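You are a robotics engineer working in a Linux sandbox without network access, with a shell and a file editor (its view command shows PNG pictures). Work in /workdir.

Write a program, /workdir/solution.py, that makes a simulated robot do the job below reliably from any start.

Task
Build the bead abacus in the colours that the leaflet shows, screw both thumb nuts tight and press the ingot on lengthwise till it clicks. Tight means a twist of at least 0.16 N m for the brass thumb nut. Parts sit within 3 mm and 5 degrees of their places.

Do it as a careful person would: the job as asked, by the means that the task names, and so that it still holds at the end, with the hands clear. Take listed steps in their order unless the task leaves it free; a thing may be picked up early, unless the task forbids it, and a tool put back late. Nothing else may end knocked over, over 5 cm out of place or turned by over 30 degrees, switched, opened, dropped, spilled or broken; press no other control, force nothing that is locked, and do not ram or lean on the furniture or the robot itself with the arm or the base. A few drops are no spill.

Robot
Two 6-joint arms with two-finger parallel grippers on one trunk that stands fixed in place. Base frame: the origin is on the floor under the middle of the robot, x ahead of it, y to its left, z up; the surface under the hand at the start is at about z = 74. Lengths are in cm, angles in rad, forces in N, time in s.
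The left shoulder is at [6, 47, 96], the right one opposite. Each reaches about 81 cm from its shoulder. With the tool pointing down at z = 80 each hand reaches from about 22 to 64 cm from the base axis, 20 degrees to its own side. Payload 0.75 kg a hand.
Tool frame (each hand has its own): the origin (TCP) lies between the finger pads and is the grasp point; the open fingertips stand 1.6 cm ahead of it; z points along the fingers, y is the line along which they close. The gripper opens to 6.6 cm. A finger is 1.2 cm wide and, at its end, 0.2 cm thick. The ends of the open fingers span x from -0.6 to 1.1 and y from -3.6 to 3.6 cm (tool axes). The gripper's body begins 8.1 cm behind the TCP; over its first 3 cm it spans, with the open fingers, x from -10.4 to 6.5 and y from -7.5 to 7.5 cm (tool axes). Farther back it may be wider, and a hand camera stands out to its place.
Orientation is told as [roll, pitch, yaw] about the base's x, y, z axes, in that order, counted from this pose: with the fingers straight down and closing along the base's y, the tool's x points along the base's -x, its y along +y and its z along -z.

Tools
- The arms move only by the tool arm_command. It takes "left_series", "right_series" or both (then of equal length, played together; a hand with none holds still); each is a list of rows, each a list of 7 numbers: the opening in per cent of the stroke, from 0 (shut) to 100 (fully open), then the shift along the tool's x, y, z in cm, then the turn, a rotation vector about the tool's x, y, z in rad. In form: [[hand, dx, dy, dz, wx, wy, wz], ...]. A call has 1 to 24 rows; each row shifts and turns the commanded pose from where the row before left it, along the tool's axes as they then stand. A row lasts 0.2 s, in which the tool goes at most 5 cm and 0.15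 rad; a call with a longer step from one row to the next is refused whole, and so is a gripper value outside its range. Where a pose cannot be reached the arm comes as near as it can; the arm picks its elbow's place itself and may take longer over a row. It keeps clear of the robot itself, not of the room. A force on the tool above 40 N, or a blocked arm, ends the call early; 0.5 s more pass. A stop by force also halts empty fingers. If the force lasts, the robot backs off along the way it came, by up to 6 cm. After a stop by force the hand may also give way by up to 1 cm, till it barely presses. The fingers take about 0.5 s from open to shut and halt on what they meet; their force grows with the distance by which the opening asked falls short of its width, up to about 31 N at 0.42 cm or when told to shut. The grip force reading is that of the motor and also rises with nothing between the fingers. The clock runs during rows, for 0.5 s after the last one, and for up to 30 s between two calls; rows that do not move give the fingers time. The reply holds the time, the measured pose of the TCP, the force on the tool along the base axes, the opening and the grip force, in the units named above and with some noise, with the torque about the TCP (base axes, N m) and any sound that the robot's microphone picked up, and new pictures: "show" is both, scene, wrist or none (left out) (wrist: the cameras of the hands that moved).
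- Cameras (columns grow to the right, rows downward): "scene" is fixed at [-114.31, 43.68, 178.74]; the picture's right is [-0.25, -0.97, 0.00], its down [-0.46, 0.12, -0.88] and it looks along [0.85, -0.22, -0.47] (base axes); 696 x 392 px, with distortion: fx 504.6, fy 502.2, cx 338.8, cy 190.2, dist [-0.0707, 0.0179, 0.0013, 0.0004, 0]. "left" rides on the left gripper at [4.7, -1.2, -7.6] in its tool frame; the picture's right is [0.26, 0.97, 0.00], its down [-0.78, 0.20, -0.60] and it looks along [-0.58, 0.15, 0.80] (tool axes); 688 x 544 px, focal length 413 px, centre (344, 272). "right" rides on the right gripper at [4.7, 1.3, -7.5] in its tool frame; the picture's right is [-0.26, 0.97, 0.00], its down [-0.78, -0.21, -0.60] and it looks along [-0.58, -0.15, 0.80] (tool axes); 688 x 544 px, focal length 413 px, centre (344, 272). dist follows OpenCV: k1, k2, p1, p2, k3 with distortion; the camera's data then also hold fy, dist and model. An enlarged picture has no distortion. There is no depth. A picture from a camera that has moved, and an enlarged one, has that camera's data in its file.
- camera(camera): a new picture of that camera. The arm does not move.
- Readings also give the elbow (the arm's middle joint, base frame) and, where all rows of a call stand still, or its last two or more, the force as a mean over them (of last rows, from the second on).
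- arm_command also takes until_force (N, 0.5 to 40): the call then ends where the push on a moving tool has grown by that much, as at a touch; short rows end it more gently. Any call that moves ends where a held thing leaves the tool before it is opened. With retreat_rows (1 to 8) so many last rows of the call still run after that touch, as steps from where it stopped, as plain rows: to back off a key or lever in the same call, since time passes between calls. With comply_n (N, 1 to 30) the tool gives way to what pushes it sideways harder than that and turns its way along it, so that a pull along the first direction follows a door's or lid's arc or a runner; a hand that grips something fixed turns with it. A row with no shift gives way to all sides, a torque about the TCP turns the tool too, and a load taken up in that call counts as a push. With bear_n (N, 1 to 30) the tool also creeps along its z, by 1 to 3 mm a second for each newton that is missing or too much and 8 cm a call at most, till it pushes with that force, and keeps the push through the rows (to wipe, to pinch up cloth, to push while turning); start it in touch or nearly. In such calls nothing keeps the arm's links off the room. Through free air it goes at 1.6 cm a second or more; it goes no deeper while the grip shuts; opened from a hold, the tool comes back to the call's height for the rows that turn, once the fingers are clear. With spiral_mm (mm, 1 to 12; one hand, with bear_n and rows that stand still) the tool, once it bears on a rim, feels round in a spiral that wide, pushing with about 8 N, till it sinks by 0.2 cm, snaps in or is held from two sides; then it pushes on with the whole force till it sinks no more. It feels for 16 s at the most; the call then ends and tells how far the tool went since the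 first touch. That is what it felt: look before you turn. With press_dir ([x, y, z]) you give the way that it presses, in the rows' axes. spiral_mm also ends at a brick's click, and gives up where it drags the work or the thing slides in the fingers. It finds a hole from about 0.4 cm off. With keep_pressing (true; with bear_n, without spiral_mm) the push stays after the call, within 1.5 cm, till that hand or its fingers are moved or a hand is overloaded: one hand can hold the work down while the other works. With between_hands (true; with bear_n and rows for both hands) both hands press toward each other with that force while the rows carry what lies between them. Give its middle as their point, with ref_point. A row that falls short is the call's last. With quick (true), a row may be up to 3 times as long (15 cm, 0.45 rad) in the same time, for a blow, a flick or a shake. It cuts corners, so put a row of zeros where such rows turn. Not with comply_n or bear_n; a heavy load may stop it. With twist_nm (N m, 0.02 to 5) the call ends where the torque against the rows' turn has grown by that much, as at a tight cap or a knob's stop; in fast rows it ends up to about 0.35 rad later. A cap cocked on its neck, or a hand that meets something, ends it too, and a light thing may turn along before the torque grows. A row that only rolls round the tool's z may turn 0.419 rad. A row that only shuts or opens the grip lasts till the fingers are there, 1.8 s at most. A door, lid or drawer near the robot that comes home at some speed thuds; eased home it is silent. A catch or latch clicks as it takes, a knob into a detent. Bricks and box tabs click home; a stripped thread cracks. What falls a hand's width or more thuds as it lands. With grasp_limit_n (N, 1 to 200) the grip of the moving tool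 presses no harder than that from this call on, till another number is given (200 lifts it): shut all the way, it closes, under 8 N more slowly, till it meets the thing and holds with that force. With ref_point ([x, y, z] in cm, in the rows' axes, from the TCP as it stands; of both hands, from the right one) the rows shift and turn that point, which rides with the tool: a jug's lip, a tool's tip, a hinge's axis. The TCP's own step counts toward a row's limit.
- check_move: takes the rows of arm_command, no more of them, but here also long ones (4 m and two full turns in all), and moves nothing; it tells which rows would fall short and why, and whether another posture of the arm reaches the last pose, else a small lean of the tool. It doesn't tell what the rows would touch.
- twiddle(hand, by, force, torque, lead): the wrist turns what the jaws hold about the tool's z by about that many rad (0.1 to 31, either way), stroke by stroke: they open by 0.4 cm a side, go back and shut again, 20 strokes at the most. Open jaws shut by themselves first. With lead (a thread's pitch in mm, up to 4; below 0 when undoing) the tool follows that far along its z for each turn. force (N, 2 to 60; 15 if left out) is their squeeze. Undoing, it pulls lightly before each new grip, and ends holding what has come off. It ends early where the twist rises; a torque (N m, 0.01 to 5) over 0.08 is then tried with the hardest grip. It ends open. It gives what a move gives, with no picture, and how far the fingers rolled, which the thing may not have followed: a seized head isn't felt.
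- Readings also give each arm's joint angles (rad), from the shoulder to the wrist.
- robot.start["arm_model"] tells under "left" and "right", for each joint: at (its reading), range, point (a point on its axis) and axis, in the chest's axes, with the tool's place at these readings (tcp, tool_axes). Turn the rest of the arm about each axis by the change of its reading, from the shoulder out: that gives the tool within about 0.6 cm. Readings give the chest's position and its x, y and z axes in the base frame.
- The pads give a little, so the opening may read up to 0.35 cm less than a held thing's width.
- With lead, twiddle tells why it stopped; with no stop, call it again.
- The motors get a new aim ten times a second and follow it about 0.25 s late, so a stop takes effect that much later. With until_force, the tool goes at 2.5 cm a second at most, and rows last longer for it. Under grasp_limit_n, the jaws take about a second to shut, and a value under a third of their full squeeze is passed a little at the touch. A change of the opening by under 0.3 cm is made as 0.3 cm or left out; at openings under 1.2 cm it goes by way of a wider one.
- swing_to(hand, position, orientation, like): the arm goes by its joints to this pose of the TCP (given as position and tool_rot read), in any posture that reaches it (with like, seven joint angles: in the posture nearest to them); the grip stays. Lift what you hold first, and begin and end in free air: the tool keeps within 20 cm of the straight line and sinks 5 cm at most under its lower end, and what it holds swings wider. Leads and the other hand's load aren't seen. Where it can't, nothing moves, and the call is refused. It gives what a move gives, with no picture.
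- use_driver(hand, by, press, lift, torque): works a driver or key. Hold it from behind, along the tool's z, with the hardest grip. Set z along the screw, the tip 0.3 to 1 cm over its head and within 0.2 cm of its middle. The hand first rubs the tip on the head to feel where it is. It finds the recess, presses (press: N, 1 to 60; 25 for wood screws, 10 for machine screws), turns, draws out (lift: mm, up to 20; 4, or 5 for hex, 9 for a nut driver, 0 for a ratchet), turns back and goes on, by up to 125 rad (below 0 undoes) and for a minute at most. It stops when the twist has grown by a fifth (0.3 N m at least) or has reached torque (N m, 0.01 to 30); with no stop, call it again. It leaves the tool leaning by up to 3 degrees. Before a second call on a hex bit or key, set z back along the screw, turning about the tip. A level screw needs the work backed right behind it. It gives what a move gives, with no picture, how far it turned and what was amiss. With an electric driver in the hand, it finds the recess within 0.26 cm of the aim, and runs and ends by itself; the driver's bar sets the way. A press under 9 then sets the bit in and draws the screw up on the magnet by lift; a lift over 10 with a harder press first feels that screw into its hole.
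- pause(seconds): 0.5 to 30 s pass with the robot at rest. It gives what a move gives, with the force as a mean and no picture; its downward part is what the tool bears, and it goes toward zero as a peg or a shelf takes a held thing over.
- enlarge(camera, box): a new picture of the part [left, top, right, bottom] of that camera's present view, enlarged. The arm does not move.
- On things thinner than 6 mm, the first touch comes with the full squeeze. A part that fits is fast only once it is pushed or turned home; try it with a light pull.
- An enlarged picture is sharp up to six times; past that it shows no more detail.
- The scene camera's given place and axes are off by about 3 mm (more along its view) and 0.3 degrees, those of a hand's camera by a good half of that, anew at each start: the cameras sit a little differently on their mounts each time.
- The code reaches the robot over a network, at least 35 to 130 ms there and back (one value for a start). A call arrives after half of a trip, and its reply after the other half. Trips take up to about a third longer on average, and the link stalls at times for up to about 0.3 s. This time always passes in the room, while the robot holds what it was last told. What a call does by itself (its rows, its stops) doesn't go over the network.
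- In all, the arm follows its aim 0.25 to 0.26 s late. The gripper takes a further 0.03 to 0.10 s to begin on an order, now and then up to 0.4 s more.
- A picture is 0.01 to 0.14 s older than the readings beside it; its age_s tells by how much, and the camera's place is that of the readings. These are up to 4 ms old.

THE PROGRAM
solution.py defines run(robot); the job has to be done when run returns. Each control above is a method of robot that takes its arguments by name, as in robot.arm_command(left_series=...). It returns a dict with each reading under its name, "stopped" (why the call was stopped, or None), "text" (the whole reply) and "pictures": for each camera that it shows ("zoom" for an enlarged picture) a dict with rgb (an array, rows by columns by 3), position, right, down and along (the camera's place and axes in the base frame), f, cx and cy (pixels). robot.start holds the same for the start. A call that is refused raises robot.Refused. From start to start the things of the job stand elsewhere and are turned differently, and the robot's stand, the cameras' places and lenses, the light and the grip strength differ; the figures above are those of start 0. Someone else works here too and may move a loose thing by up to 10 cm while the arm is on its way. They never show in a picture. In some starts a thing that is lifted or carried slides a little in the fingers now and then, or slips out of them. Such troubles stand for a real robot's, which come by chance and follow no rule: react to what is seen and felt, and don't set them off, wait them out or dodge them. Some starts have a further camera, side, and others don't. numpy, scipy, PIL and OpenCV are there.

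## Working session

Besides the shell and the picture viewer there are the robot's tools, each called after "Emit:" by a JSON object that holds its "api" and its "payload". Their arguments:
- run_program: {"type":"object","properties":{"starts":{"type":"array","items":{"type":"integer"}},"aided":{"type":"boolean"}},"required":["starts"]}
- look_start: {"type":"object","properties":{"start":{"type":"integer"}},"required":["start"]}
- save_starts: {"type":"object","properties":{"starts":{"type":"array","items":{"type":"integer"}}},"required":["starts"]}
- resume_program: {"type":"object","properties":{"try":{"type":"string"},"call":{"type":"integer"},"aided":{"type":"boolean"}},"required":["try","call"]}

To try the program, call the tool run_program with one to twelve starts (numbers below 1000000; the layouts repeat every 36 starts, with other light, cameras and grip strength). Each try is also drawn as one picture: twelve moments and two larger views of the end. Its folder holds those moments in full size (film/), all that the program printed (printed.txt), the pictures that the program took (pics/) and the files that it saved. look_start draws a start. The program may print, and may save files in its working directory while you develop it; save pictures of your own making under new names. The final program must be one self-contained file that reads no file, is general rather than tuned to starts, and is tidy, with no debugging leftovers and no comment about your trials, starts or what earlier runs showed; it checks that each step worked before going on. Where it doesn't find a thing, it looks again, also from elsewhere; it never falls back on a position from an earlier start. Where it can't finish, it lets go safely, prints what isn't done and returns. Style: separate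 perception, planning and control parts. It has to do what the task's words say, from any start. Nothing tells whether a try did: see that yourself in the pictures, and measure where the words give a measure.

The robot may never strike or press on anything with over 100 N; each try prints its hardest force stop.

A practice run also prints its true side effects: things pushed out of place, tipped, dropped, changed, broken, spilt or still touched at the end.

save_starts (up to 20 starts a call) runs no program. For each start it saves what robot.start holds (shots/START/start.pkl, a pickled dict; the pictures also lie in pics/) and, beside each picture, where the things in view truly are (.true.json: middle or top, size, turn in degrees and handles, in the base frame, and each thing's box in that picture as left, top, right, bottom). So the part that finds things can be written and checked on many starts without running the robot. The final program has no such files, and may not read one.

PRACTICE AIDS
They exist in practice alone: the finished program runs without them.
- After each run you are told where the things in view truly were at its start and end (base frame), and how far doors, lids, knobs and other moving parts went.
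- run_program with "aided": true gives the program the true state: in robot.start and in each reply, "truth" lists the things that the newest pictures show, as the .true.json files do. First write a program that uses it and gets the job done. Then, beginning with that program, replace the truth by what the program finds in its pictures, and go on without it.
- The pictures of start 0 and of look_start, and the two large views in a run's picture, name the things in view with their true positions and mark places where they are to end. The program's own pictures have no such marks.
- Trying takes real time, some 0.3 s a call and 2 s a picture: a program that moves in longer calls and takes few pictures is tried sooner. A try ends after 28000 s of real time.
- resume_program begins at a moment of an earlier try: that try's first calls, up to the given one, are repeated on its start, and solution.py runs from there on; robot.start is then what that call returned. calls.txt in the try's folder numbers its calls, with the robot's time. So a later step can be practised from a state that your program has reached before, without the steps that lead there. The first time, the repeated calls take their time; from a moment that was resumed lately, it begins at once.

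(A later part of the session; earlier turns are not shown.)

```bash
cd /workdir && cat src/g_planning.py
```

```text
# ---------------------------------------------------------------- planning: room to move


def hand_balls(sign, opening):
    """Balls (x, y, z, radius) that enclose a hand with a little to spare, in its tool frame."""
    balls = [(x, y, -9.3, 2.2) for x in (-1.9, 1.9) for y in np.linspace(-6.1, 6.1, 6)]
    balls += [(5.3, -1.3 * sign, -8.4, 2.2), (4.0, 0, -11.5, 2.6)]
    balls += [(x, 0, -12.6, 3.5) for x in (-9, -6, -3)] + [(0, 0, z, 4.2) for z in (-13.5, -17, -20)]
    for z in (1.3, 0.6, -0.3, -1.4, -2.8, -4.4, -6.2):
        half_width, half_thick = 0.7 + 0.28 * (1.6 - z), 0.12 + 0.17 * (1.6 - z)
        balls += [(i * (half_width - half_thick), j * (opening / 2 + half_thick), z, half_thick + 0.15)
                  for i in (-1, 0, 1) for j in (-1, 1)]
    return np.array(balls)


def part_balls(kind, held):
    """The same for a part with the pose `held` in the tool frame."""
    length, width, height = SIZE[kind]
    radius = min(width / 2, 1.5)
    centres = grid(*(np.linspace(radius - size / 2, size / 2 - radius, int(size / 2))
                     for size in (length, width)), [height / 2])
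    if kind == "foot":
        centres = np.vstack([centres, grid(RODS + POSTS, [0], [5, 8, 11, 14, 16.5])])
    return np.insert(apply(held, centres), 3, radius, axis=1)


class Room:
    """What an arm has to keep clear of: upright prisms, the leaflet and strange things."""
    OWN_BODY = [(upright(0, 0, 0), (34.6, 130, 83.5), 0.0),
                (upright(6, 47, 0), (17, 17, 100), 8.5), (upright(6, -47, 0), (17, 17, 100), 8.5)]

    def __init__(self, scene, without=None, foot=None):
        self.scene = scene
        self.foot = foot = scene.foot.pose if foot is None else foot
        parts = [part for part in scene.parts if part is not without]
        self.prisms = list(self.OWN_BODY)
        if without is not scene.foot:
            parts += [Part("foot", foot)] + [Part(p.kind, foot @ p.pose) for p in scene.mounted]
            pins = [(x, 0.3, top) for x, top in PIN_TOP.items()]
            pins += [(x, *step) for x in POSTS for step in ((1.05, BEAM_SEAT), (0.62, RAIL_SEAT))]
            self.prisms += [(foot @ upright(x, 0, 0), (2 * radius, 2 * radius, top), radius)
                            for x, radius, top in pins]
        self.prisms += [(part.pose, SIZE[part.kind], corner_of(part.kind)) for part in parts]

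    def clearance(self, model, q, balls, over_table=False):
        """The least gap, up to 3 cm, that the hand and forearm leave at each row of angles."""
        elbow, wrist, tool = model.links(q)
        forearm = wrist[:, None] + np.linspace(0.15, 0.75, 4)[:, None] * (elbow - wrist)[:, None]
        points = np.concatenate([apply(tool, balls[:, :3]), forearm], 1)
        radii = np.append(balls[:, 3], [4.0] * 4)
        gap = (apply(inv(self.scene.leaflet), points) @ LEAFLET.planes[:, :3].T
               + LEAFLET.planes[:, 3]).max(-1) - 0.7
        height = points[..., 2] - self.scene.table
        cells = Plan.cell(points[..., :2])
        for top, distance in self.scene.to_clutter.items():
            gap = np.minimum(gap, np.hypot(distance[cells], np.maximum(height - top, 0)))
        if over_table:
            gap = np.minimum(gap, height)
        for T, size, corner in self.prisms:
            above = points[..., 2] - T[2, 3] - size[2]
            near = above < radii + 3
            aside = outline_gap(points[near][:, :2], T, size, corner)
            gap[near] = np.minimum(gap[near], np.hypot(np.maximum(aside, 0), np.maximum(above[near], 0)))
        return np.minimum((gap - radii).min(1), 3.0)

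    def strain(self, model, tools, balls, want=1.2):
        """A cost for each series of tool poses: endless if one is out of reach or collides."""
        q = model.inverse(tools)
        cost = np.full(tools.shape[:-3], np.inf)
        usable = model.comfortable(q).all(-1)
        if usable.any():
            q = q[usable]
            gap = self.clearance(model, q.reshape(-1, 6), balls).reshape(q.shape[:2]).min(1)
            awkward = ((q[..., 3] / 0.8) ** 2 + (q[..., 5] / 2.6) ** 4
                       + 10 * np.maximum(0.95 - q[..., 2], 0) ** 2
                       + 5 * np.maximum(0.7 - q[..., 4], 0) ** 2).max(1)
            cost[usable] = np.where(gap > 0, awkward + 4 * np.maximum(1 - gap / want, 0) ** 2, np.inf)
        return cost

    def route(self, model, start, goal, balls):
        """The shortest clear way by a few via points, as joint angles; None if there is none."""
        def drawn_back(q, heights, pulls):
            T = model.forward(q)
            inward = np.append((model.shoulder - T[:3, 3])[:2], 0)
            shifts = [UP * (z - T[2, 3]) + inward / norm(inward) * pull
                      for z, pull in product(heights, pulls) if z > T[2, 3] + 1]
            found = model.inverse(shifted(T, np.reshape(shifts, (-1, 3))))
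            return [[via] for via in found if model.comfortable(via) and abs(via[5] - q[5]) < 1]

        def length(way):
            return sum(np.abs((b - a) * [50, 50, 35, 25, 25, 15]).max() + 4 for a, b in zip(way, way[1:]))

        def is_clear(a, b):
            key = a.tobytes() + b.tobytes()
            if key not in known:
                q = np.linspace(a, b, int(length([a, b]) / 1.5))
                places = model.forward(q)[:, :3, 3]
                allowed = [gap - 0.3 + 0.15 * norm(places - end, axis=1) for gap, end in ends]
                need = np.minimum(np.minimum(*allowed), 2.0)
                known[key] = (self.clearance(model, q, balls, True) >= need).all()
            return known[key]

        both = np.array([start, goal])
        ends = list(zip(self.clearance(model, both, balls, True), model.forward(both)[:, :3, 3]))
        heights, known = self.scene.table + np.array([8, 14, 21, 25, 30]), {}
        first, last = ([[]] + drawn_back(q, heights, (0, 5, 12)) for q in both)
        middle = [[]] + drawn_back((start + goal) / 2, heights[2:], (0, 10, 20))
        ways = [[start, *a, *b, *c, goal] for a, b, c in product(first, middle, last)]
        for way in sorted(ways, key=length):
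            if all(is_clear(a, b) for a, b in zip(way, way[1:])):
                return way[1:]
        return None


# ---------------------------------------------------------------- planning: grasps and moves

TURNS = rad(np.arange(0, 360, 15))
LOOK_BACK = 6.0                 # how far the hand stands back from a part to look at it
LIFT = 4.0                      # how far a part is lifted straight up
STROKE = (-2.8, 2.6)            # the wrist's roll at the start and the end of a stroke on a nut


def steps_for(rows):
    """The building steps, each a list of slots: parts with their poses in the foot's frame."""
    heights = [FOOT_SIZE[2] + 1.6 * level for level in range(4)] + [BEAM_SEAT + SIZE["beam"][2]]
    *lower, upper = ([Part(colour, upright(x, 0, z)) for colour, x in zip(row, RODS)]
                     for row, z in zip(rows, heights))
    return [*lower, [Part("beam", upright(0, 0, BEAM_SEAT))], upper,
            [Part("rail", upright(0, 0, RAIL_SEAT))],
            [Part("nut", upright(x, 0, RAIL_TOP)) for x in POSTS],
            [Part("ingot", upright(0, 0, RAIL_TOP))]]


def grip_width(kind):
    return 0.56 if kind == "foot" else SIZE[kind][1] - 0.1


def opening_for(kind):
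    """How far the fingers open to go round a part."""
    return grip_width(kind) + (1.5 if kind in ROUND else 1.9)


def holds(kind, for_fitting):
    """The ways to hold a part: its poses in the tool frame as it lies and once gripped, and costs.

    Just to move a part, the hand may lean more and grip it off its middle or askew.
    """
    height, tips = {"nut": (0.9, 0.45), "ingot": (1.5, 0.5), "foot": (15.6, 14.5)}.get(kind, (0.9, 0.3))
    if for_fitting:
        tilts = {"nut": (0,), "beam": (0,), "rail": (0, 10),
                 "ingot": (0, 10, 20)}.get(kind, (-15, 0, 10, 20, 30))
        offsets, skews = (0,), (0,)
    else:
        tilts = (-35, -25, -15, 0, 10, 20, 28, 35, 42, 50)
        offsets = (-7.5, -4, 0, 4, 7.5) if kind in BARS else (0,)
        skews = (0,) if kind in ROUND else range(0, 180, 15) if kind == "foot" else (-18, 0, 18)
    tilt, offset, skew = grid(rad(tilts), offsets, rad(skews)).T
    along = (tips + 1.6 * np.cos(tilt) + 0.6 * np.abs(np.sin(tilt)) - height) / np.cos(tilt)
    lying, gripped = (inv(pose(np.outer(offset, [1, 0, 0]) + UP * height - along[:, None] * R[..., 2], R))
                      for R in (tool_axes(skew, tilt), tool_axes(skew * (kind not in BARS), tilt)))
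    liked = rad(15) if kind in COLOURS else 0.0
    askew = (skew != 0) & (kind != "foot")
    return lying, gripped, ((tilt - liked) / 0.5) ** 2 + (offset / 4) ** 2 + 5.0 * askew


def tool_poses(kind, T, held):
    """The tool's poses with a part at T: by hold, and by the turns that leave the part alike."""
    turns = TURNS if kind in ROUND else np.array([0, np.pi])
    return T @ pose(R=about(2, turns)) @ inv(held)[:, None]


def backed_off(tool, distance):
    return shifted(tool, -distance * tool[..., :3, 2])


def tip_of(slot):
    """The height in the foot of the first pin that a part meets on the way to this slot."""
    return PIN_TOP[slot.pose[0, 3]]


def release_height(slot):
    """The height in the foot at which a part's underside is when it is left to itself."""
    return tip_of(slot) - 1.4 if slot.kind in COLOURS else slot.pose[2, 3] + 0.2


def over_pin(slot, foot, height, tool, held):
    """The tool pose, turned like `tool`, that has the held part at this height on the slot's pin."""
    yaw = yaw_of(inv(foot) @ tool @ held)
    yaw -= 0.0 if slot.kind in ROUND else wrap(yaw, np.pi)
    return foot @ upright(slot.pose[0, 3], 0, height, yaw) @ inv(held)


def cheapest(tools, cost):
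    """For each hold the best turn: its tool pose and its cost."""
    best = cost.argmin(1)
    return tools[np.arange(len(best)), best], cost.min(1)


def picks(arm, part, held, room):
    """For each hold the tool pose in which to pick a part up or set it down, and its cost."""
    tools = tool_poses(part.kind, part.pose, held)
    way = [backed_off(tools, d) for d in (0, 1.5, 3.5, LOOK_BACK)] + [shifted(tools, LIFT * UP)]
    balls = hand_balls(arm.sign, opening_for(part.kind))
    return cheapest(tools, room.strain(arm.model, np.stack(way, -3), balls))


def fittings(arm, slot, held, room):
    """For each hold the tool pose with the part's underside at its pin's tip, and its cost."""
    tools = tool_poses(slot.kind, room.foot @ upright(slot.pose[0, 3], 0, tip_of(slot)), held)
    way = [shifted(tools, UP * dz) for dz in (3.5, release_height(slot) - tip_of(slot))]
    balls = hand_balls(arm.sign, grip_width(slot.kind) + 0.8)
    cost = room.strain(arm.model, np.stack(way, -3), balls, want=0.7)
    if slot.kind == "nut":
        cost += np.nan_to_num(arm.model.inverse(tools)[..., 5] * arm.model.signs[5] - STROKE[0]) ** 2
    return cheapest(tools, cost)


@dataclass
class Task:
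    """Pick a part with this tool pose, then fit it in `slot`, or let go at `drop` to have it at `goal`."""
    cost: float
    arm: object
    part: Part
    tool: np.ndarray
    slot: Part = None
    drop: np.ndarray = None
    goal: np.ndarray = None


class Planner:
    """Decides which arm takes which part next, and where it puts it."""

    def __init__(self, arms, scene, slots):
        self.arms, self.scene = arms, scene
        self.slots = [slot for slot in slots if slot not in scene.mounted]

    def plan_fitting(self, slots, parts, foot, busy=None):
        """The easiest way to put one of the parts straight into one of the slots."""
        tasks = []
        for arm, kind in product(self.arms, dict.fromkeys(part.kind for part in parts)):
            held, _, cost = holds(kind, for_fitting=True)
            ends = [(slot, fittings(arm, slot, held, Room(self.scene, foot=foot))[1])
                    for slot in slots if slot.kind == kind]
            for part in (part for part in parts if ends and part.kind == kind):
                tools, start = picks(arm, part, held, Room(self.scene, part, foot))
                for slot, end in ends:
                    total = cost + start + end + 2.0 * (arm is not busy)
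                    tasks.append(Task(total.min(), arm, part, tools[total.argmin()], slot))
        return min((task for task in tasks if task.cost < np.inf), key=lambda t: t.cost, default=None)

    def plan_carry(self, part, goals, is_useful=lambda goal: True):
        """A way to carry a part to one of the first goals that are any use."""
        lying, gripped, cost = holds(part.kind, for_fitting=False)
        room = Room(self.scene, without=part)
        starts = {arm: picks(arm, part, lying, Room(self.scene) if part.kind == "foot" else room)
                  for arm in self.arms}
        tasks = []
        for goal in goals:
            for arm, (tools, start) in starts.items():
                usable = np.flatnonzero(start < np.inf)
                if len(usable) and norm(goal[:2, 3] - arm.model.shoulder[:2]) < 74:
                    drops, end = picks(arm, Part(part.kind, goal), gripped[usable], room)
                    total = (cost + start)[usable] + end
                    best = total.argmin()
                    if total[best] < np.inf and is_useful(goal):
                        tasks.append(Task(total[best], arm, part, tools[usable[best]],
                                          drop=drops[best], goal=goal))
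            if len(tasks) >= 8:
                break
        return min(tasks, key=lambda task: task.cost, default=None)

    def fitters(self, slot, foot):
        """The arms that can fill a slot with the foot at this pose, each with its cost per hold."""
        held, _, cost = holds(slot.kind, for_fitting=True)
        costs = {arm: cost + fittings(arm, slot, held, Room(self.scene, foot=foot))[1]
                 for arm in self.arms}
        return {arm: cost for arm, cost in costs.items() if cost.min() < np.inf}

    def spots(self, part, arms, foot, away_from=()):
        """Free poses on the table within easy reach of one of the arms, nearest first."""
        scene = self.scene
        yaws = [0.0] if part.kind in ROUND else TURNS[:12:2]
        x, y, yaw = grid(np.arange(24, 56, 2.0), np.arange(-50, 51, 2.0), yaws).T
        poses = pose(np.stack([x, y, np.full_like(x, scene.table)], 1), about(2, yaw))
        points = apply(poses, np.insert(Part(part.kind, np.eye(4)).outline, 2, 0, axis=1))
        xy = points[..., :2]
        reach = np.min([norm(poses[:, :2, 3] - arm.model.shoulder[:2], axis=1) for arm in arms], 0)
        gaps = [other.gap(xy) - 2.0 for other in scene.parts if other is not part]
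        gaps += [other.gap(xy) - 6.0 for other in away_from]
        if part is not scene.foot:
            gaps += [Part("foot", T).gap(xy) - 4.0 for T in (foot, scene.foot.pose)]
        gaps += [distance[Plan.cell(xy)] - 3.0 for distance in (scene.to_edge, *scene.to_clutter.values())]
        gaps += [-apply(inv(scene.leaflet), points)[..., 1] - 5.0]
        way = norm(poses[:, :2, 3] - part.xy, axis=1)
        free = (np.min(gaps, (0, 2)) > 0) & (reach > 27) & (reach < 57) & (way > 2)
        return poses[free][(way + 0.8 * np.abs(reach - 42))[free].argsort()][:300]

    def plan_nearer(self, part, slots, foot, away_from=()):
        """A carry after which the part can go straight into one of the slots."""
        ends = {}
        for slot in (slot for slot in slots if slot.kind == part.kind):
            for arm, cost in self.fitters(slot, foot).items():
                ends[arm] = np.minimum(cost, ends.get(arm, np.inf))
        if not ends:
            return None
        held, room = holds(part.kind, for_fitting=True)[0], Room(self.scene, part, foot)

        def is_useful(goal):
            return any((picks(arm, Part(part.kind, goal), held, room)[1] + cost).min() < cost.min() + 4
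                       for arm, cost in ends.items())

        return self.plan_carry(part, self.spots(part, ends, foot, away_from), is_useful)

    def plan_supply(self, slots, busy):
        """Fit a part if one lies right; else bring one to where it does, or make room round one."""
        foot, parts = self.scene.foot.pose, self.scene.parts
        wanted = [part for part in parts if any(part.kind == slot.kind for slot in slots)]
        task = self.plan_fitting(slots, wanted, foot, busy)
        for part in wanted:
            task = task or self.plan_nearer(part, slots, foot)
        for part, other in product(wanted, parts):
            if other is not part and other.gap(part.outline).min() < 4:
                task = task or self.plan_nearer(other, self.slots, foot, away_from=[part])
        return task

    def serves(self, site):
        """Whether with the foot there either arm can fill each slot, and one at least the nuts'."""
        kinds = {(slot.kind not in COLOURS and slot.kind, slot.pose[0, 3]): slot for slot in self.slots}
        return all(len(self.fitters(slot, site)) > (slot.kind != "nut") for slot in kinds.values())

    def in_the_way(self, site):
        """The parts that lie on a site, or so near that the foot would box them in."""
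        gaps = {part: Part("foot", site).gap(part.outline).min() for part in self.scene.parts}
        margin = -np.inf if site is self.scene.foot.pose else 1.5
        return [part for part in sorted(gaps, key=gaps.get) if gaps[part] < margin
                or gaps[part] < 10 and not self.plan_fitting(self.slots, [part], site)]

    def sites(self):
        """Poses for the foot between the arms, first those where little has to be cleared away."""
        scene = self.scene

        def cost(site):
            foot = Part("foot", site)
            crowd = sum(np.clip(1.3 - foot.gap(part.outline).min() / 5, 0, 1) for part in scene.parts)
            return crowd + ((site[0, 3] - 29) / 3) ** 2 + (site[1, 3] / 2.5) ** 2

        def is_free(site):
            cells = Plan.cell(Part("foot", site).outline)
            return min(scene.to_edge[cells].min() - 2, scene.to_clutter[3.0][cells].min() - 1) > 0

        sites = [upright(x, y, scene.table, yaw)
                 for x, y, yaw in grid(np.arange(27, 39), [-2, 0, 2], rad([80, 90, 100]))]
        return filter(self.serves, [scene.foot.pose, *sorted(filter(is_free, sites), key=cost)])

    def plan_siting(self):
        """The next carry on the way to having the foot at a good site; None if there is none to do."""
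        foot, stuck = self.scene.foot, []
        for site in islice(self.sites(), 10):
            blocking = self.in_the_way(site)
            if not blocking and site is foot.pose:
                return None
            tasks = ((self.plan_nearer(part, self.slots, site) for part in blocking) if blocking
                     else [self.plan_carry(foot, [site])])
            if task := next(filter(None, tasks), None):
                return task
            stuck = stuck or [Part("foot", site), *blocking]
        return self.plan_carry(foot, self.spots(foot, self.arms, foot.pose, stuck))

    def next_task(self, step, busy):
        """What to do next for the slots of this step; None if nothing can be done."""
        slots = [slot for slot in step if slot in self.slots]
        if self.scene.mounted:
            return self.plan_supply(slots, busy) or self.plan_siting()
        return self.plan_siting() or self.plan_supply(slots, busy)


# ---------------------------------------------------------------- planning: where to look from

ROUND_OF_VIEWS = [(29, 16, 106, -8, -19, 6), (33, 38, 108, 19, -25, 34), (55, 30, 113, 106, -40, 15),
                  (51, 45, 104, -75, -25, 25), (37, 39, 111, -105, -27, 1), (24, 36, 108, -72, -22, 0)]
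PARKED = (30, 45, 104, -30, 0, 0)


def station(arm, x, y, z, heading, tilt, roll):
    """A tool pose of the left arm, given in cm and degrees, or its mirror image for the right."""
    return pose([x, arm.sign * y, z], tool_axes(*rad([arm.sign * heading, tilt, arm.sign * roll])))


def round_of_views(arm, count):
    """Poses that show the table on this arm's side; each further round looks from elsewhere."""
    change = [(0, 0, 0, 0, 0, 0), (1, -5, 1, 12, 4, -15), (-1, 3, 1, -12, 2, 20)][count % 3]
    tools = np.array([station(arm, *np.add(place, change)) for place in ROUND_OF_VIEWS])
    return tools[arm.model.comfortable(arm.model.inverse(tools))]


def shown(arm, tools, marks, in_hand):
    """For each tool pose, which marks are in the picture and not behind the shapes in the hand."""
    local = apply(inv(tools), marks).reshape(-1, 3)
    lens = Camera(arm.first_picture, arm.mount)
    visible = lens.inside(lens.project(local), 15) & ~lens.hidden(local, in_hand, margin=0.3)
    return visible.reshape(len(tools), -1)


def plan_look(arms, scene, marks, facings, distances, bodies, tried):
    """An arm and its pose to see marks from about one of the directions, past the given bodies.

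    It keeps away from the camera places that have been `tried`.
    """
    R = tool_axes(*grid(TURNS, rad(np.arange(-30, 61, 15)), rad([-45, 0, 45])).T)
    options = []
    for (rank, arm), distance in product(enumerate(arms), distances):
        sight = [-1.5, 0, 12] - arm.mount[:3, 3]
        sight = R @ sight / norm(sight)
        eyes = marks.mean(0) - distance * sight
        tools = pose(eyes - R @ arm.mount[:3, 3], R)
        visible = shown(arm, tools, marks, [(finger_shape(FULL_OPENING), np.eye(4))])
        cost = (Room(scene).strain(arm.model, tools[:, None], hand_balls(arm.sign, FULL_OPENING), want=3)
                + (np.arccos((-sight @ np.transpose(facings)).max(1) * 0.999) / 0.5) ** 2 + 1.5 * rank
                + sum(6 * np.exp(-(norm(eyes - eye, axis=1) / 12) ** 2) for eye in tried)
                + np.where(tools[:, 2, 3] < scene.table + 12, np.inf, 0))
        for k in (cost - 10 * visible.mean(1)).argsort()[:20]:
            clear = ~Camera(arm.first_picture, tools[k] @ arm.mount).hidden(marks, bodies)
            options.append((cost[k] - 10 * (visible[k] & clear).mean(), arm, tools[k]))
    cost, arm, tool = min(options, key=lambda option: option[0])
    return (arm, tool) if cost < np.inf else None


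def plan_sighting(arm, scene, slot, tool, held, tried):
    """A pose above the pins, turned like `tool`, in which their tips show past the held part."""
    shifts = grid([-4, -2, 0, 2], [-5, -3.5, -2, 0, 2, 3.5, 5], [2.0, 3.5, 5.0, 7.0])
    level = about(2, yaw_of(tool))
    tools = shifted(tool, shifts @ level.T + UP * (max(PIN_TOP.values()) - tip_of(slot)))
    marks = apply(scene.foot.pose, [[x, 0, top] for x, top in PIN_TOP.items()])
    worth = [2.0 + 4.0 * (x == slot.pose[0, 3]) for x in PIN_TOP]
    in_hand = [(finger_shape(grip_width(slot.kind)), np.eye(4)), (SHAPES[slot.kind], held)]
    cost = (Room(scene).strain(arm.model, tools[:, None], hand_balls(arm.sign, grip_width(slot.kind)))
            + 0.5 * norm(shifts, axis=1) - shown(arm, tools, marks, in_hand) @ worth
            + sum(4 * np.exp(-(norm(tools[:, :3, 3] - T[:3, 3], axis=1) / 2) ** 2) for T in tried))
    return tools[cost.argmin()] if cost.min() < np.inf else None
```

```bash
cd /workdir && cat src/h_arm.py src/i_hand.py
```

```text
# ---------------------------------------------------------------- control: one arm


class Setback(Exception):
    """A step did not go as it should; it may be tried again after a fresh look."""


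class Arm:
    """Drives one arm by its joints, allowing for their offsets, sag and friction."""
    PLAY = np.array([0.0055, 0.0113, 0.0072, 0.003, 0.001, 0.0055])     # half the friction band
    LEARNING = np.array([0.4, 0.6, 0.4, 0.3, 0.3, 0.3])
    STIFFNESS = np.array([130.0, 260.0, 230.0, 60.0, 80.0, 15.0])       # N m per rad
    SAG = 1e-4 * np.array([[0, 6.7, 0, 0, 0, 0], [0, 2.7, 3.2, 0, 0, 0], [0, 1.3, 1.7, 0, 3.0, 0]])
    ROW_SHIFT, ROW_TURN = 4.4, 0.135

    def __init__(self, robot, side):
        self.robot, self.side = robot, side
        self.sign = 1 if side == "left" else -1
        self.model = Kinematics(robot.start, side)
        self.reply = robot.start
        self.offsets = np.zeros(6)          # true joint angles minus their readings
        self.bias = np.zeros(6)             # how far they trail beyond sag and friction
        self.command = self._command_for(self.q)
        self.opening = FULL_OPENING
        self.first_picture = robot.start["pictures"][side]
        self.told_mount = inv(self.told_pose) @ camera_frame(self.first_picture)
        self.mount = self.told_mount        # the camera in the tool frame
        self.sounds = ""

    # readings

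    @property
    def told_pose(self):
        R = Rotation.from_euler("xyz", self.reply[self.side + "_tool_rot"]).as_matrix()
        return pose(self.reply[self.side + "_position"], R @ DOWN)

    @property
    def reading(self):
        listed = np.array(self.reply[self.side + "_joint angles"])[Kinematics.JOINTS]
        return self._joints_at(self.told_pose, listed)

    def _joints_at(self, T, about_these):
        exact = self.model.inverse(T)
        return exact if np.all(np.abs(exact - about_these) < 0.05) else about_these

    @property
    def q(self):
        return self.reading + self.offsets

    @property
    def pose(self):
        return self.model.forward(self.q)

    @property
    def width(self):
        return self.reply[self.side + "_gripper_width"]

    @property
    def push(self):
        """How hard the tool is pushed upward."""
        return self.reply.get(self.side + "_mean force", self.reply[self.side + "_wrist_force"])[2]

    @property
    def twist(self):
        """The torque with which the wrist turns the tool about its z axis."""
        return -self.told_pose[:3, 2] @ self.reply[self.side + "_moment"]

    def snapshot(self):
        """A picture from this hand with the joint readings that belong to it."""
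        picture = self.robot.camera(camera=self.side)["pictures"][self.side]
        return picture, self._joints_at(camera_frame(picture) @ inv(self.told_mount), self.reading)

    def view_of(self, picture, readings):
        tool = self.model.forward(readings + self.offsets)
        return View(picture, tool @ self.mount, [(finger_shape(self.width), tool)])

    def view(self):
        return self.view_of(*self.snapshot())

    # commands

    def _call(self, name, **arguments):
        try:
            self.reply = getattr(self.robot, name)(**arguments)
        except self.robot.Refused as refusal:
            raise Setback(f"a move of the {self.side} arm was refused: {refusal}") from None
        self.sounds += "".join(line for line in self.reply["text"].splitlines()
                               if line.startswith("heard"))
        stop = self.reply["stopped"]
        if stop:
            self.command = self.reading
            if "twist_nm" not in arguments or "left the tool" in stop:
                raise Setback(f"the {self.side} arm was {stop}")
        return stop

    def _send(self, steps, **options):
        """Plays rows of [shift, turn]; returns whether a rise in torque stopped them."""
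        percent = float(np.clip(100 * self.opening / FULL_OPENING, 0, 100))
        rows = [[percent, *map(float, step)] for step in steps]
        return any(self._call("arm_command", **{self.side + "_series": rows[first:first + 24]}, **options)
                   for first in range(0, len(rows), 24))

    def _steps(self, start, end, speed):
        """Rows that take the commanded joints evenly from start to end, easing in and out."""
        def between(shares):
            T = self.model.forward(start + np.outer(shares, end - start))
            step = inv(T[:-1]) @ T[1:]
            return np.hstack([step[:, :3, 3], rotation_vector(step[:, :3, :3])])

        probe = between(np.linspace(0, 1, 17))
        rows = 16 / speed * max(norm(probe[:, :3], axis=1).max() / self.ROW_SHIFT,
                                norm(probe[:, 3:], axis=1).max() / self.ROW_TURN)
        sizes = [1.0] if rows < 0.4 else [0.5, *[1.0] * int(np.ceil(max(rows - 1.3, 0))), 0.55, 0.25]
        return list(between(np.append(0, np.cumsum(sizes)) / np.sum(sizes)))

    def _drive(self, commands, speed, rest=1):
        steps = []
        for command in commands:
            steps += self._steps(self.command, command, speed)
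            self.command = command
        self._send(steps + [np.zeros(6)] * rest)

    def _command_for(self, q, way=0):
        """The command that brings the joints to q when they come from the given directions."""
        elbow, wrist, tool = self.model.links(q)
        outward = about(2, q[0] * self.model.signs[0])[:, 0]
        levers = np.diff([self.model.shoulder, elbow, wrist, tool[:3, 3]], axis=0) @ outward
        return q - self.offsets - levers @ self.SAG + self.bias + self.PLAY * way

    def follow(self, path, speed=1.0, free=True):
        """Goes through joint angles in turn. In free air it learns how far the arm trails."""
        previous, command, commands = self.q, self.command, []
        for q in path:
            way = np.sign(q - previous) * (np.abs(q - previous) > 0.0015)
            command = np.where(way != 0, self._command_for(q, way), command)
            commands.append(command)
            before, previous = previous, q
        self._drive(commands, speed)
        if free:
            moved = (self.q - before) * way > 0.001
            self.bias = self.bias + np.where(moved, self.LEARNING * np.clip(q - self.q, -0.015, 0.015),
                                             0.002 * way)

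    def joints_for(self, tool):
        q = self.model.inverse(tool)
        if not np.all((q - self.offsets > self.model.low) & (q - self.offsets < self.model.high)):
            raise Setback(f"a pose is out of the {self.side} arm's reach")
        return q

    def move(self, tool, speed=0.5, free=True):
        """A short, nearly straight move."""
        self.follow([self.joints_for(tool)], speed, free)

    def swing(self, tool):
        """A move by the robot's own planner, which also puts the command beyond doubt."""
        command = self._command_for(self.joints_for(tool))
        T = self.model.forward(command)
        self._call("swing_to", hand=self.side, position=T[:3, 3].tolist(),
                   orientation=Rotation.from_matrix(T[:3, :3] @ DOWN).as_euler("xyz").tolist(),
                   like=np.insert(command, 2, 0.0).tolist())
        self.command = command

    def aim(self, goal, point, tolerance, sinking=False):
        """Sets a point of the tool over its place in the goal pose, and the tool's yaw as well.

        Only the wrist moves, whose joints stick least. With `sinking` it allows for the
        sideways drift of `sink`. Returns how far off the point stays.
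        """
        for tries_left in range(8, -1, -1):
            J = self.model.jacobian(self.q, point)
            miss = apply(goal, point) - apply(self.pose, point)
            miss = miss[:2] - sinking * J[:2, 1] / J[2, 1] * miss[2]
            turn = rotation_vector(goal[:3, :3] @ self.pose[:3, :3].T)[2]
            off = np.hypot(norm(miss), tolerance[0] / tolerance[1] * turn)
            if off < tolerance[0] or not tries_left:
                return off
            step = np.clip(np.linalg.solve(J[[0, 1, 5], 3:], [*miss, turn]), -0.1, 0.1)
            self.follow([self.q + np.append([0, 0, 0], step)])

    def sink(self, depth, point=(0, 0, 0)):
        """Lowers a point of the tool by the shoulder alone, so that no other joint can stray."""
        step = -depth / self.model.jacobian(self.q, point)[2, 1]
        self.follow([self.q + step * np.eye(6)[1]], speed=0.15, free=False)

    def press(self, force, over):
        """Presses down by `force` more, and steers the TCP back over the given place."""
        J = self.model.jacobian(self.q)
        steer = np.linalg.solve(J, [*(over - self.pose[:2, 3]), 0, 0, 0, 0])
        self._drive([self.command - force * J[2] / 100 / self.STIFFNESS + 0.7 * steer], 0.15, rest=2)

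    def relax(self):
        """Stops pushing and twisting: the command goes to where the arm is."""
        resting = self._command_for(self.q)
        strained = np.abs(self.command - resting) > self.PLAY + 0.006
        if strained.any():
            self._drive([np.where(strained, resting, self.command)], 0.3, rest=0)

    def roll(self, angle, per_row, **options):
        """Turns the tool about its z axis; returns whether a rise in torque stopped it."""
        rows = int(np.ceil(abs(angle) / per_row))
        self.command = self.command + np.eye(6)[5] * self.model.signs * angle
        return self._send([[0, 0, 0, 0, 0, angle / rows]] * rows + [np.zeros(6)], **options)

    @property
    def rolled(self):
        """How far the wrist is turned about the tool's z axis from the middle of its range."""
        return self.reading[5] * self.model.signs[5]

    def grip(self, opening):
        self.opening = opening
        self._send([np.zeros(6)] * 2)
# ---------------------------------------------------------------- control: handling the parts

TIGHT = 0.27            # N m beyond the wrist's own friction; the job asks for 0.16
SNAP_FORCE = 33.0       # N, the hardest push on the ingot


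class Hand:
    """What one arm does with the parts. Every action checks its outcome or raises a Setback."""

    def __init__(self, arm, scene):
        self.arm, self.scene = arm, scene
        self.held = None            # the part in the fingers, with its pose in the tool frame

    def travel(self, tool):
        arm, scene = self.arm, self.scene
        balls = hand_balls(arm.sign, max(arm.opening, arm.width))
        if self.held:
            balls = np.vstack([balls, part_balls(self.held.kind, self.held.pose)])
        heavy = self.held is not None and self.held.kind == "foot"
        room = Room(scene, without=scene.foot if heavy else None)
        way = room.route(arm.model, arm.q, arm.joints_for(tool), balls)
        if way is None:
            raise Setback(f"the {arm.side} arm has no clear way")
        arm.follow(way, speed=0.35 if heavy else 0.8 if self.held else 1.0)

    def rise(self, height, speed=0.3):
        self.arm.move(shifted(self.arm.pose, UP * height), speed)

    def settle(self, tool, point, heights):
        """Brings a point of the tool near its place, within the given heights above it."""
        for _ in range(4):
            self.arm.move(tool, speed=0.25)
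            miss = apply(self.arm.pose, point) - apply(tool, point)
            if norm(miss[:2]) < 0.45 and heights[0] < miss[2] < heights[1]:
                return
            if miss[2] > 0.8:
                break
        if norm(miss) > 0.7:
            raise Setback(f"the {self.arm.side} hand doesn't get to where it should")

    def close_on(self, kind):
        self.arm.grip(0.0)
        if abs(self.arm.width - grip_width(kind)) > 0.35:
            raise Setback(f"the fingers didn't close on the {kind}")

    def let_go(self, room=0.8):
        self.arm.relax()
        self.arm.grip(min(self.arm.width + room, FULL_OPENING))
        self.held = None

    # picking up and setting down

    def perform(self, task):
        """Carries out a task; if it fails with the part in hand, puts that back first."""
        unladen = self.arm.bias
        origin = self.pick(task.part, task.tool)
        try:
            self.rise(LIFT, speed=0.2)
            if task.slot:
                self.fit(task.slot)
            else:
                self.set_down(task.drop, unladen)
                task.part.pose = task.goal
                self.scene.parts += [task.part] * (task.part is not self.scene.foot)
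        except Setback:
            if self.held and self.arm.width > 0.3:
                self.rise(2.0)
                self.set_down(origin, unladen)
            raise

    def pick(self, part, tool):
        """Grips a part that a close look has confirmed; returns the tool's pose."""
        arm, scene = self.arm, self.scene
        held = inv(tool) @ part.pose
        arm.opening = opening_for(part.kind)
        self.travel(backed_off(tool, LOOK_BACK))
        view = arm.view()
        found = locate_foot(view, scene) if part is scene.foot else locate_part(view, scene, part)
        if found is None:
            raise Setback(f"the {part.kind} part isn't where it was")
        tool = upright(*found[:3, 3], yaw_of(found)) @ inv(held)
        arm.move(backed_off(tool, 2.2))
        self.settle(tool, (0, 0, 1), heights=(-0.4, 0.2))
        arm.aim(tool, (0, 0, 1), tolerance=(0.15, 0.03))
        self.close_on(part.kind)
        held = inv(arm.pose) @ found
        held[1, 3] = 0.0
        self.held = Part(part.kind, held)
        scene.parts = [other for other in scene.parts if other is not part]
        return arm.pose

    def set_down(self, tool, unladen):
        """The last bit goes by the command that suits an empty hand, so the table takes the load."""
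        arm = self.arm
        self.travel(shifted(tool, LIFT * UP))
        arm.move(shifted(tool, 1.3 * UP), speed=0.2)
        if self.held.kind == "foot":
            arm.bias = unladen
        arm.move(tool, speed=0.1, free=False)
        if arm.width < 0.3:
            raise Setback(f"the {self.held.kind} part was lost on the way")
        self.let_go(room=1.5)
        arm.move(backed_off(arm.pose, LOOK_BACK), speed=0.3)

    # putting parts on the pins

    def measure_hold(self, view):
        held = locate_held(view, self.arm.pose, self.held)
        if held is None:
            raise Setback(f"the {self.held.kind} part doesn't show between the fingers")
        self.held.pose = held

    def measure_foot(self, view, reach):
        """The foot's pose in this view, past the held part."""
        foot = locate_foot(view, self.scene, [(self.held.body[0], self.arm.pose @ self.held.pose)], reach)
        if foot is not None:
            self.scene.place_foot(foot)
        return foot

    def height_in(self, foot):
        """How high the held part's underside is in the foot."""
        return (inv(foot) @ self.arm.pose @ self.held.pose)[2, 3]

    def fit(self, slot):
        arm, scene, tried = self.arm, self.scene, []
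        for _ in range(4):
            (tool,), (cost,) = fittings(arm, slot, self.held.pose[None], Room(scene))
            sighting = plan_sighting(arm, scene, slot, tool, self.held.pose, tried)
            if cost == np.inf or sighting is None:
                break
            tried.append(sighting)
            self.travel(sighting)
            view = arm.view()
            self.measure_hold(view)
            foot = self.measure_foot(view, reach=2)
            if foot is None and len(tried) > 1:
                raise Setback("the foot isn't where it was")
            if foot is not None and (foot := self.thread(slot, foot)) is not None:
                return self.finish(slot, foot)
        raise Setback(f"the {slot.kind} part doesn't go on its pin")

    def thread(self, slot, foot):
        """Lowers the held part over its pin's tip. Returns the foot's pose, or None after a miss."""
        arm, tip = self.arm, tip_of(slot)

        def goal(height):
            return over_pin(slot, foot, height, arm.pose, self.held.pose)

        arm.move(goal(max(tip + 1.5, 18.3)))
        self.settle(goal(tip + 0.65), self.held.pose[:3, 3], heights=(-0.35, 0.5))
        view = arm.view()
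        self.measure_hold(view)
        closer = None if slot.kind in BARS else self.measure_foot(view, reach=0)
        foot = foot if closer is None else closer
        point = self.held.pose[:3, 3]
        arm.aim(goal(tip), point, tolerance=(0.08, 0.1 if slot.kind in ROUND else 0.012), sinking=True)
        depth, enough = {"nut": (0.6, -0.05), "ingot": (0.8, 0.35)}.get(slot.kind, (1.0, 0.45))
        arm.sink(self.height_in(foot) - tip + depth, point)
        self.measure_hold(arm.view())
        if self.height_in(foot) < tip - enough:
            return foot
        self.rise(2.0)
        return None

    def finish(self, slot, foot):
        """Takes a threaded part home, fastens it if it is one to be fastened, and withdraws."""
        arm = self.arm
        if slot.kind == "nut":
            self.held = None
            self.screw(slot, foot)
        elif slot.kind == "ingot":
            self.snap(slot, foot)
        elif slot.kind in BARS:
            self.slide_down(slot, foot)
        else:
            arm.sink(max(self.height_in(foot) - release_height(slot), 0.0))
        self.let_go()
        self.scene.mounted.append(slot)
        self.withdraw()

    def withdraw(self):
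        """Straight up, till the fingertips are above the abacus."""
        height = self.scene.table + RAIL_TOP + 5.5 - self.arm.pose[2, 3]
        for _ in range(steps := int(np.ceil(height / 5))):
            self.rise(height / steps)

    def slide_down(self, slot, foot):
        seat, point = release_height(slot), self.held.pose[:3, 3]
        for _ in range(12):
            if self.height_in(foot) < seat + 0.25:
                return
            goal = over_pin(slot, foot, max(self.height_in(foot) - 1.2, seat), self.arm.pose, self.held.pose)
            self.arm.move(goal, speed=0.1, free=False)
            self.arm.aim(goal, point, tolerance=(0.15, 0.015))
        self.rise(tip_of(slot) - self.height_in(foot))
        raise Setback(f"the {slot.kind} sticks on the way down")

    def snap(self, slot, foot):
        arm = self.arm
        goal = over_pin(slot, foot, self.height_in(foot), arm.pose, self.held.pose)
        arm.aim(goal, self.held.pose[:3, 3], tolerance=(0.12, 0.015))
        arm.sounds, over = "", arm.pose[:2, 3]
        for _ in range(16):
            arm.press(3.5, over)
            if "snap" in arm.sounds or "click" in arm.sounds:
                return
            if arm.push > SNAP_FORCE:
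                break
        arm.relax()
        raise Setback("the ingot doesn't click")

    # screwing

    def take_nut(self, slot):
        """Winds the open hand back and grips the nut on its stud, right on the wrist's axis."""
        arm, scene = self.arm, self.scene
        arm.roll(STROKE[0] - arm.rolled, per_row=0.38)
        view = arm.view()
        nut = Part("nut", shifted(slot.pose, 0.3 * UP))
        foot = locate_foot(view, scene, [(SHAPES["nut"], scene.foot.pose @ nut.pose)])
        seen = None if foot is None else locate_mounted(view, scene, foot, nut, play=0.2)
        if seen is None:
            raise Setback("the nut doesn't show on its stud")
        scene.place_foot(foot)
        tool = pose([*seen[:2, 3], apply(foot, UP * (RAIL_TOP + 2.1))[2]], about(2, yaw_of(arm.pose) + np.pi) @ DOWN)
        if lean_of(arm.pose) > 0.02 or abs(arm.pose[2, 3] - tool[2, 3]) > 0.25:
            self.settle(tool, (0, 0, 1), heights=(-0.25, 0.25))
        arm.aim(tool, (0, 0, 1), tolerance=(0.08, 0.2))
        self.close_on("nut")

    def screw(self, slot, foot):
        """Turns the gripped nut down, stroke by stroke, till it is tight."""
        arm, frictions = self.arm, []
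        for _ in range(12):
            while arm.rolled < STROKE[1] - 0.1:
                stopped = arm.roll(min(1.8, STROKE[1] - arm.rolled), per_row=0.15, twist_nm=0.08)
                friction = np.median(frictions) if frictions else arm.twist
                if (stopped or arm.twist > friction + 0.1) and self.tighten(friction):
                    return
                frictions.append(arm.twist)
            self.let_go(room=1.5)
            self.take_nut(slot)
        raise Setback("the nut doesn't come tight")

    def tighten(self, friction):
        """Small turns with the foot pinned to the table; returns whether the nut got tight."""
        arm, over = self.arm, self.arm.pose[:2, 3]
        for _ in range(4):
            if arm.push < 12:
                arm.press(4.0, over)
        for count in range(30):
            torque = arm.twist - friction
            if torque > TIGHT:
                return True
            if arm.rolled > STROKE[1] + 0.3 or count > 4 and torque < 0.06:
                break
            arm.roll(np.clip((TIGHT + 0.05 - torque) / 10, 0.008, 0.03), per_row=0.1)
        arm.relax()
        return False
```

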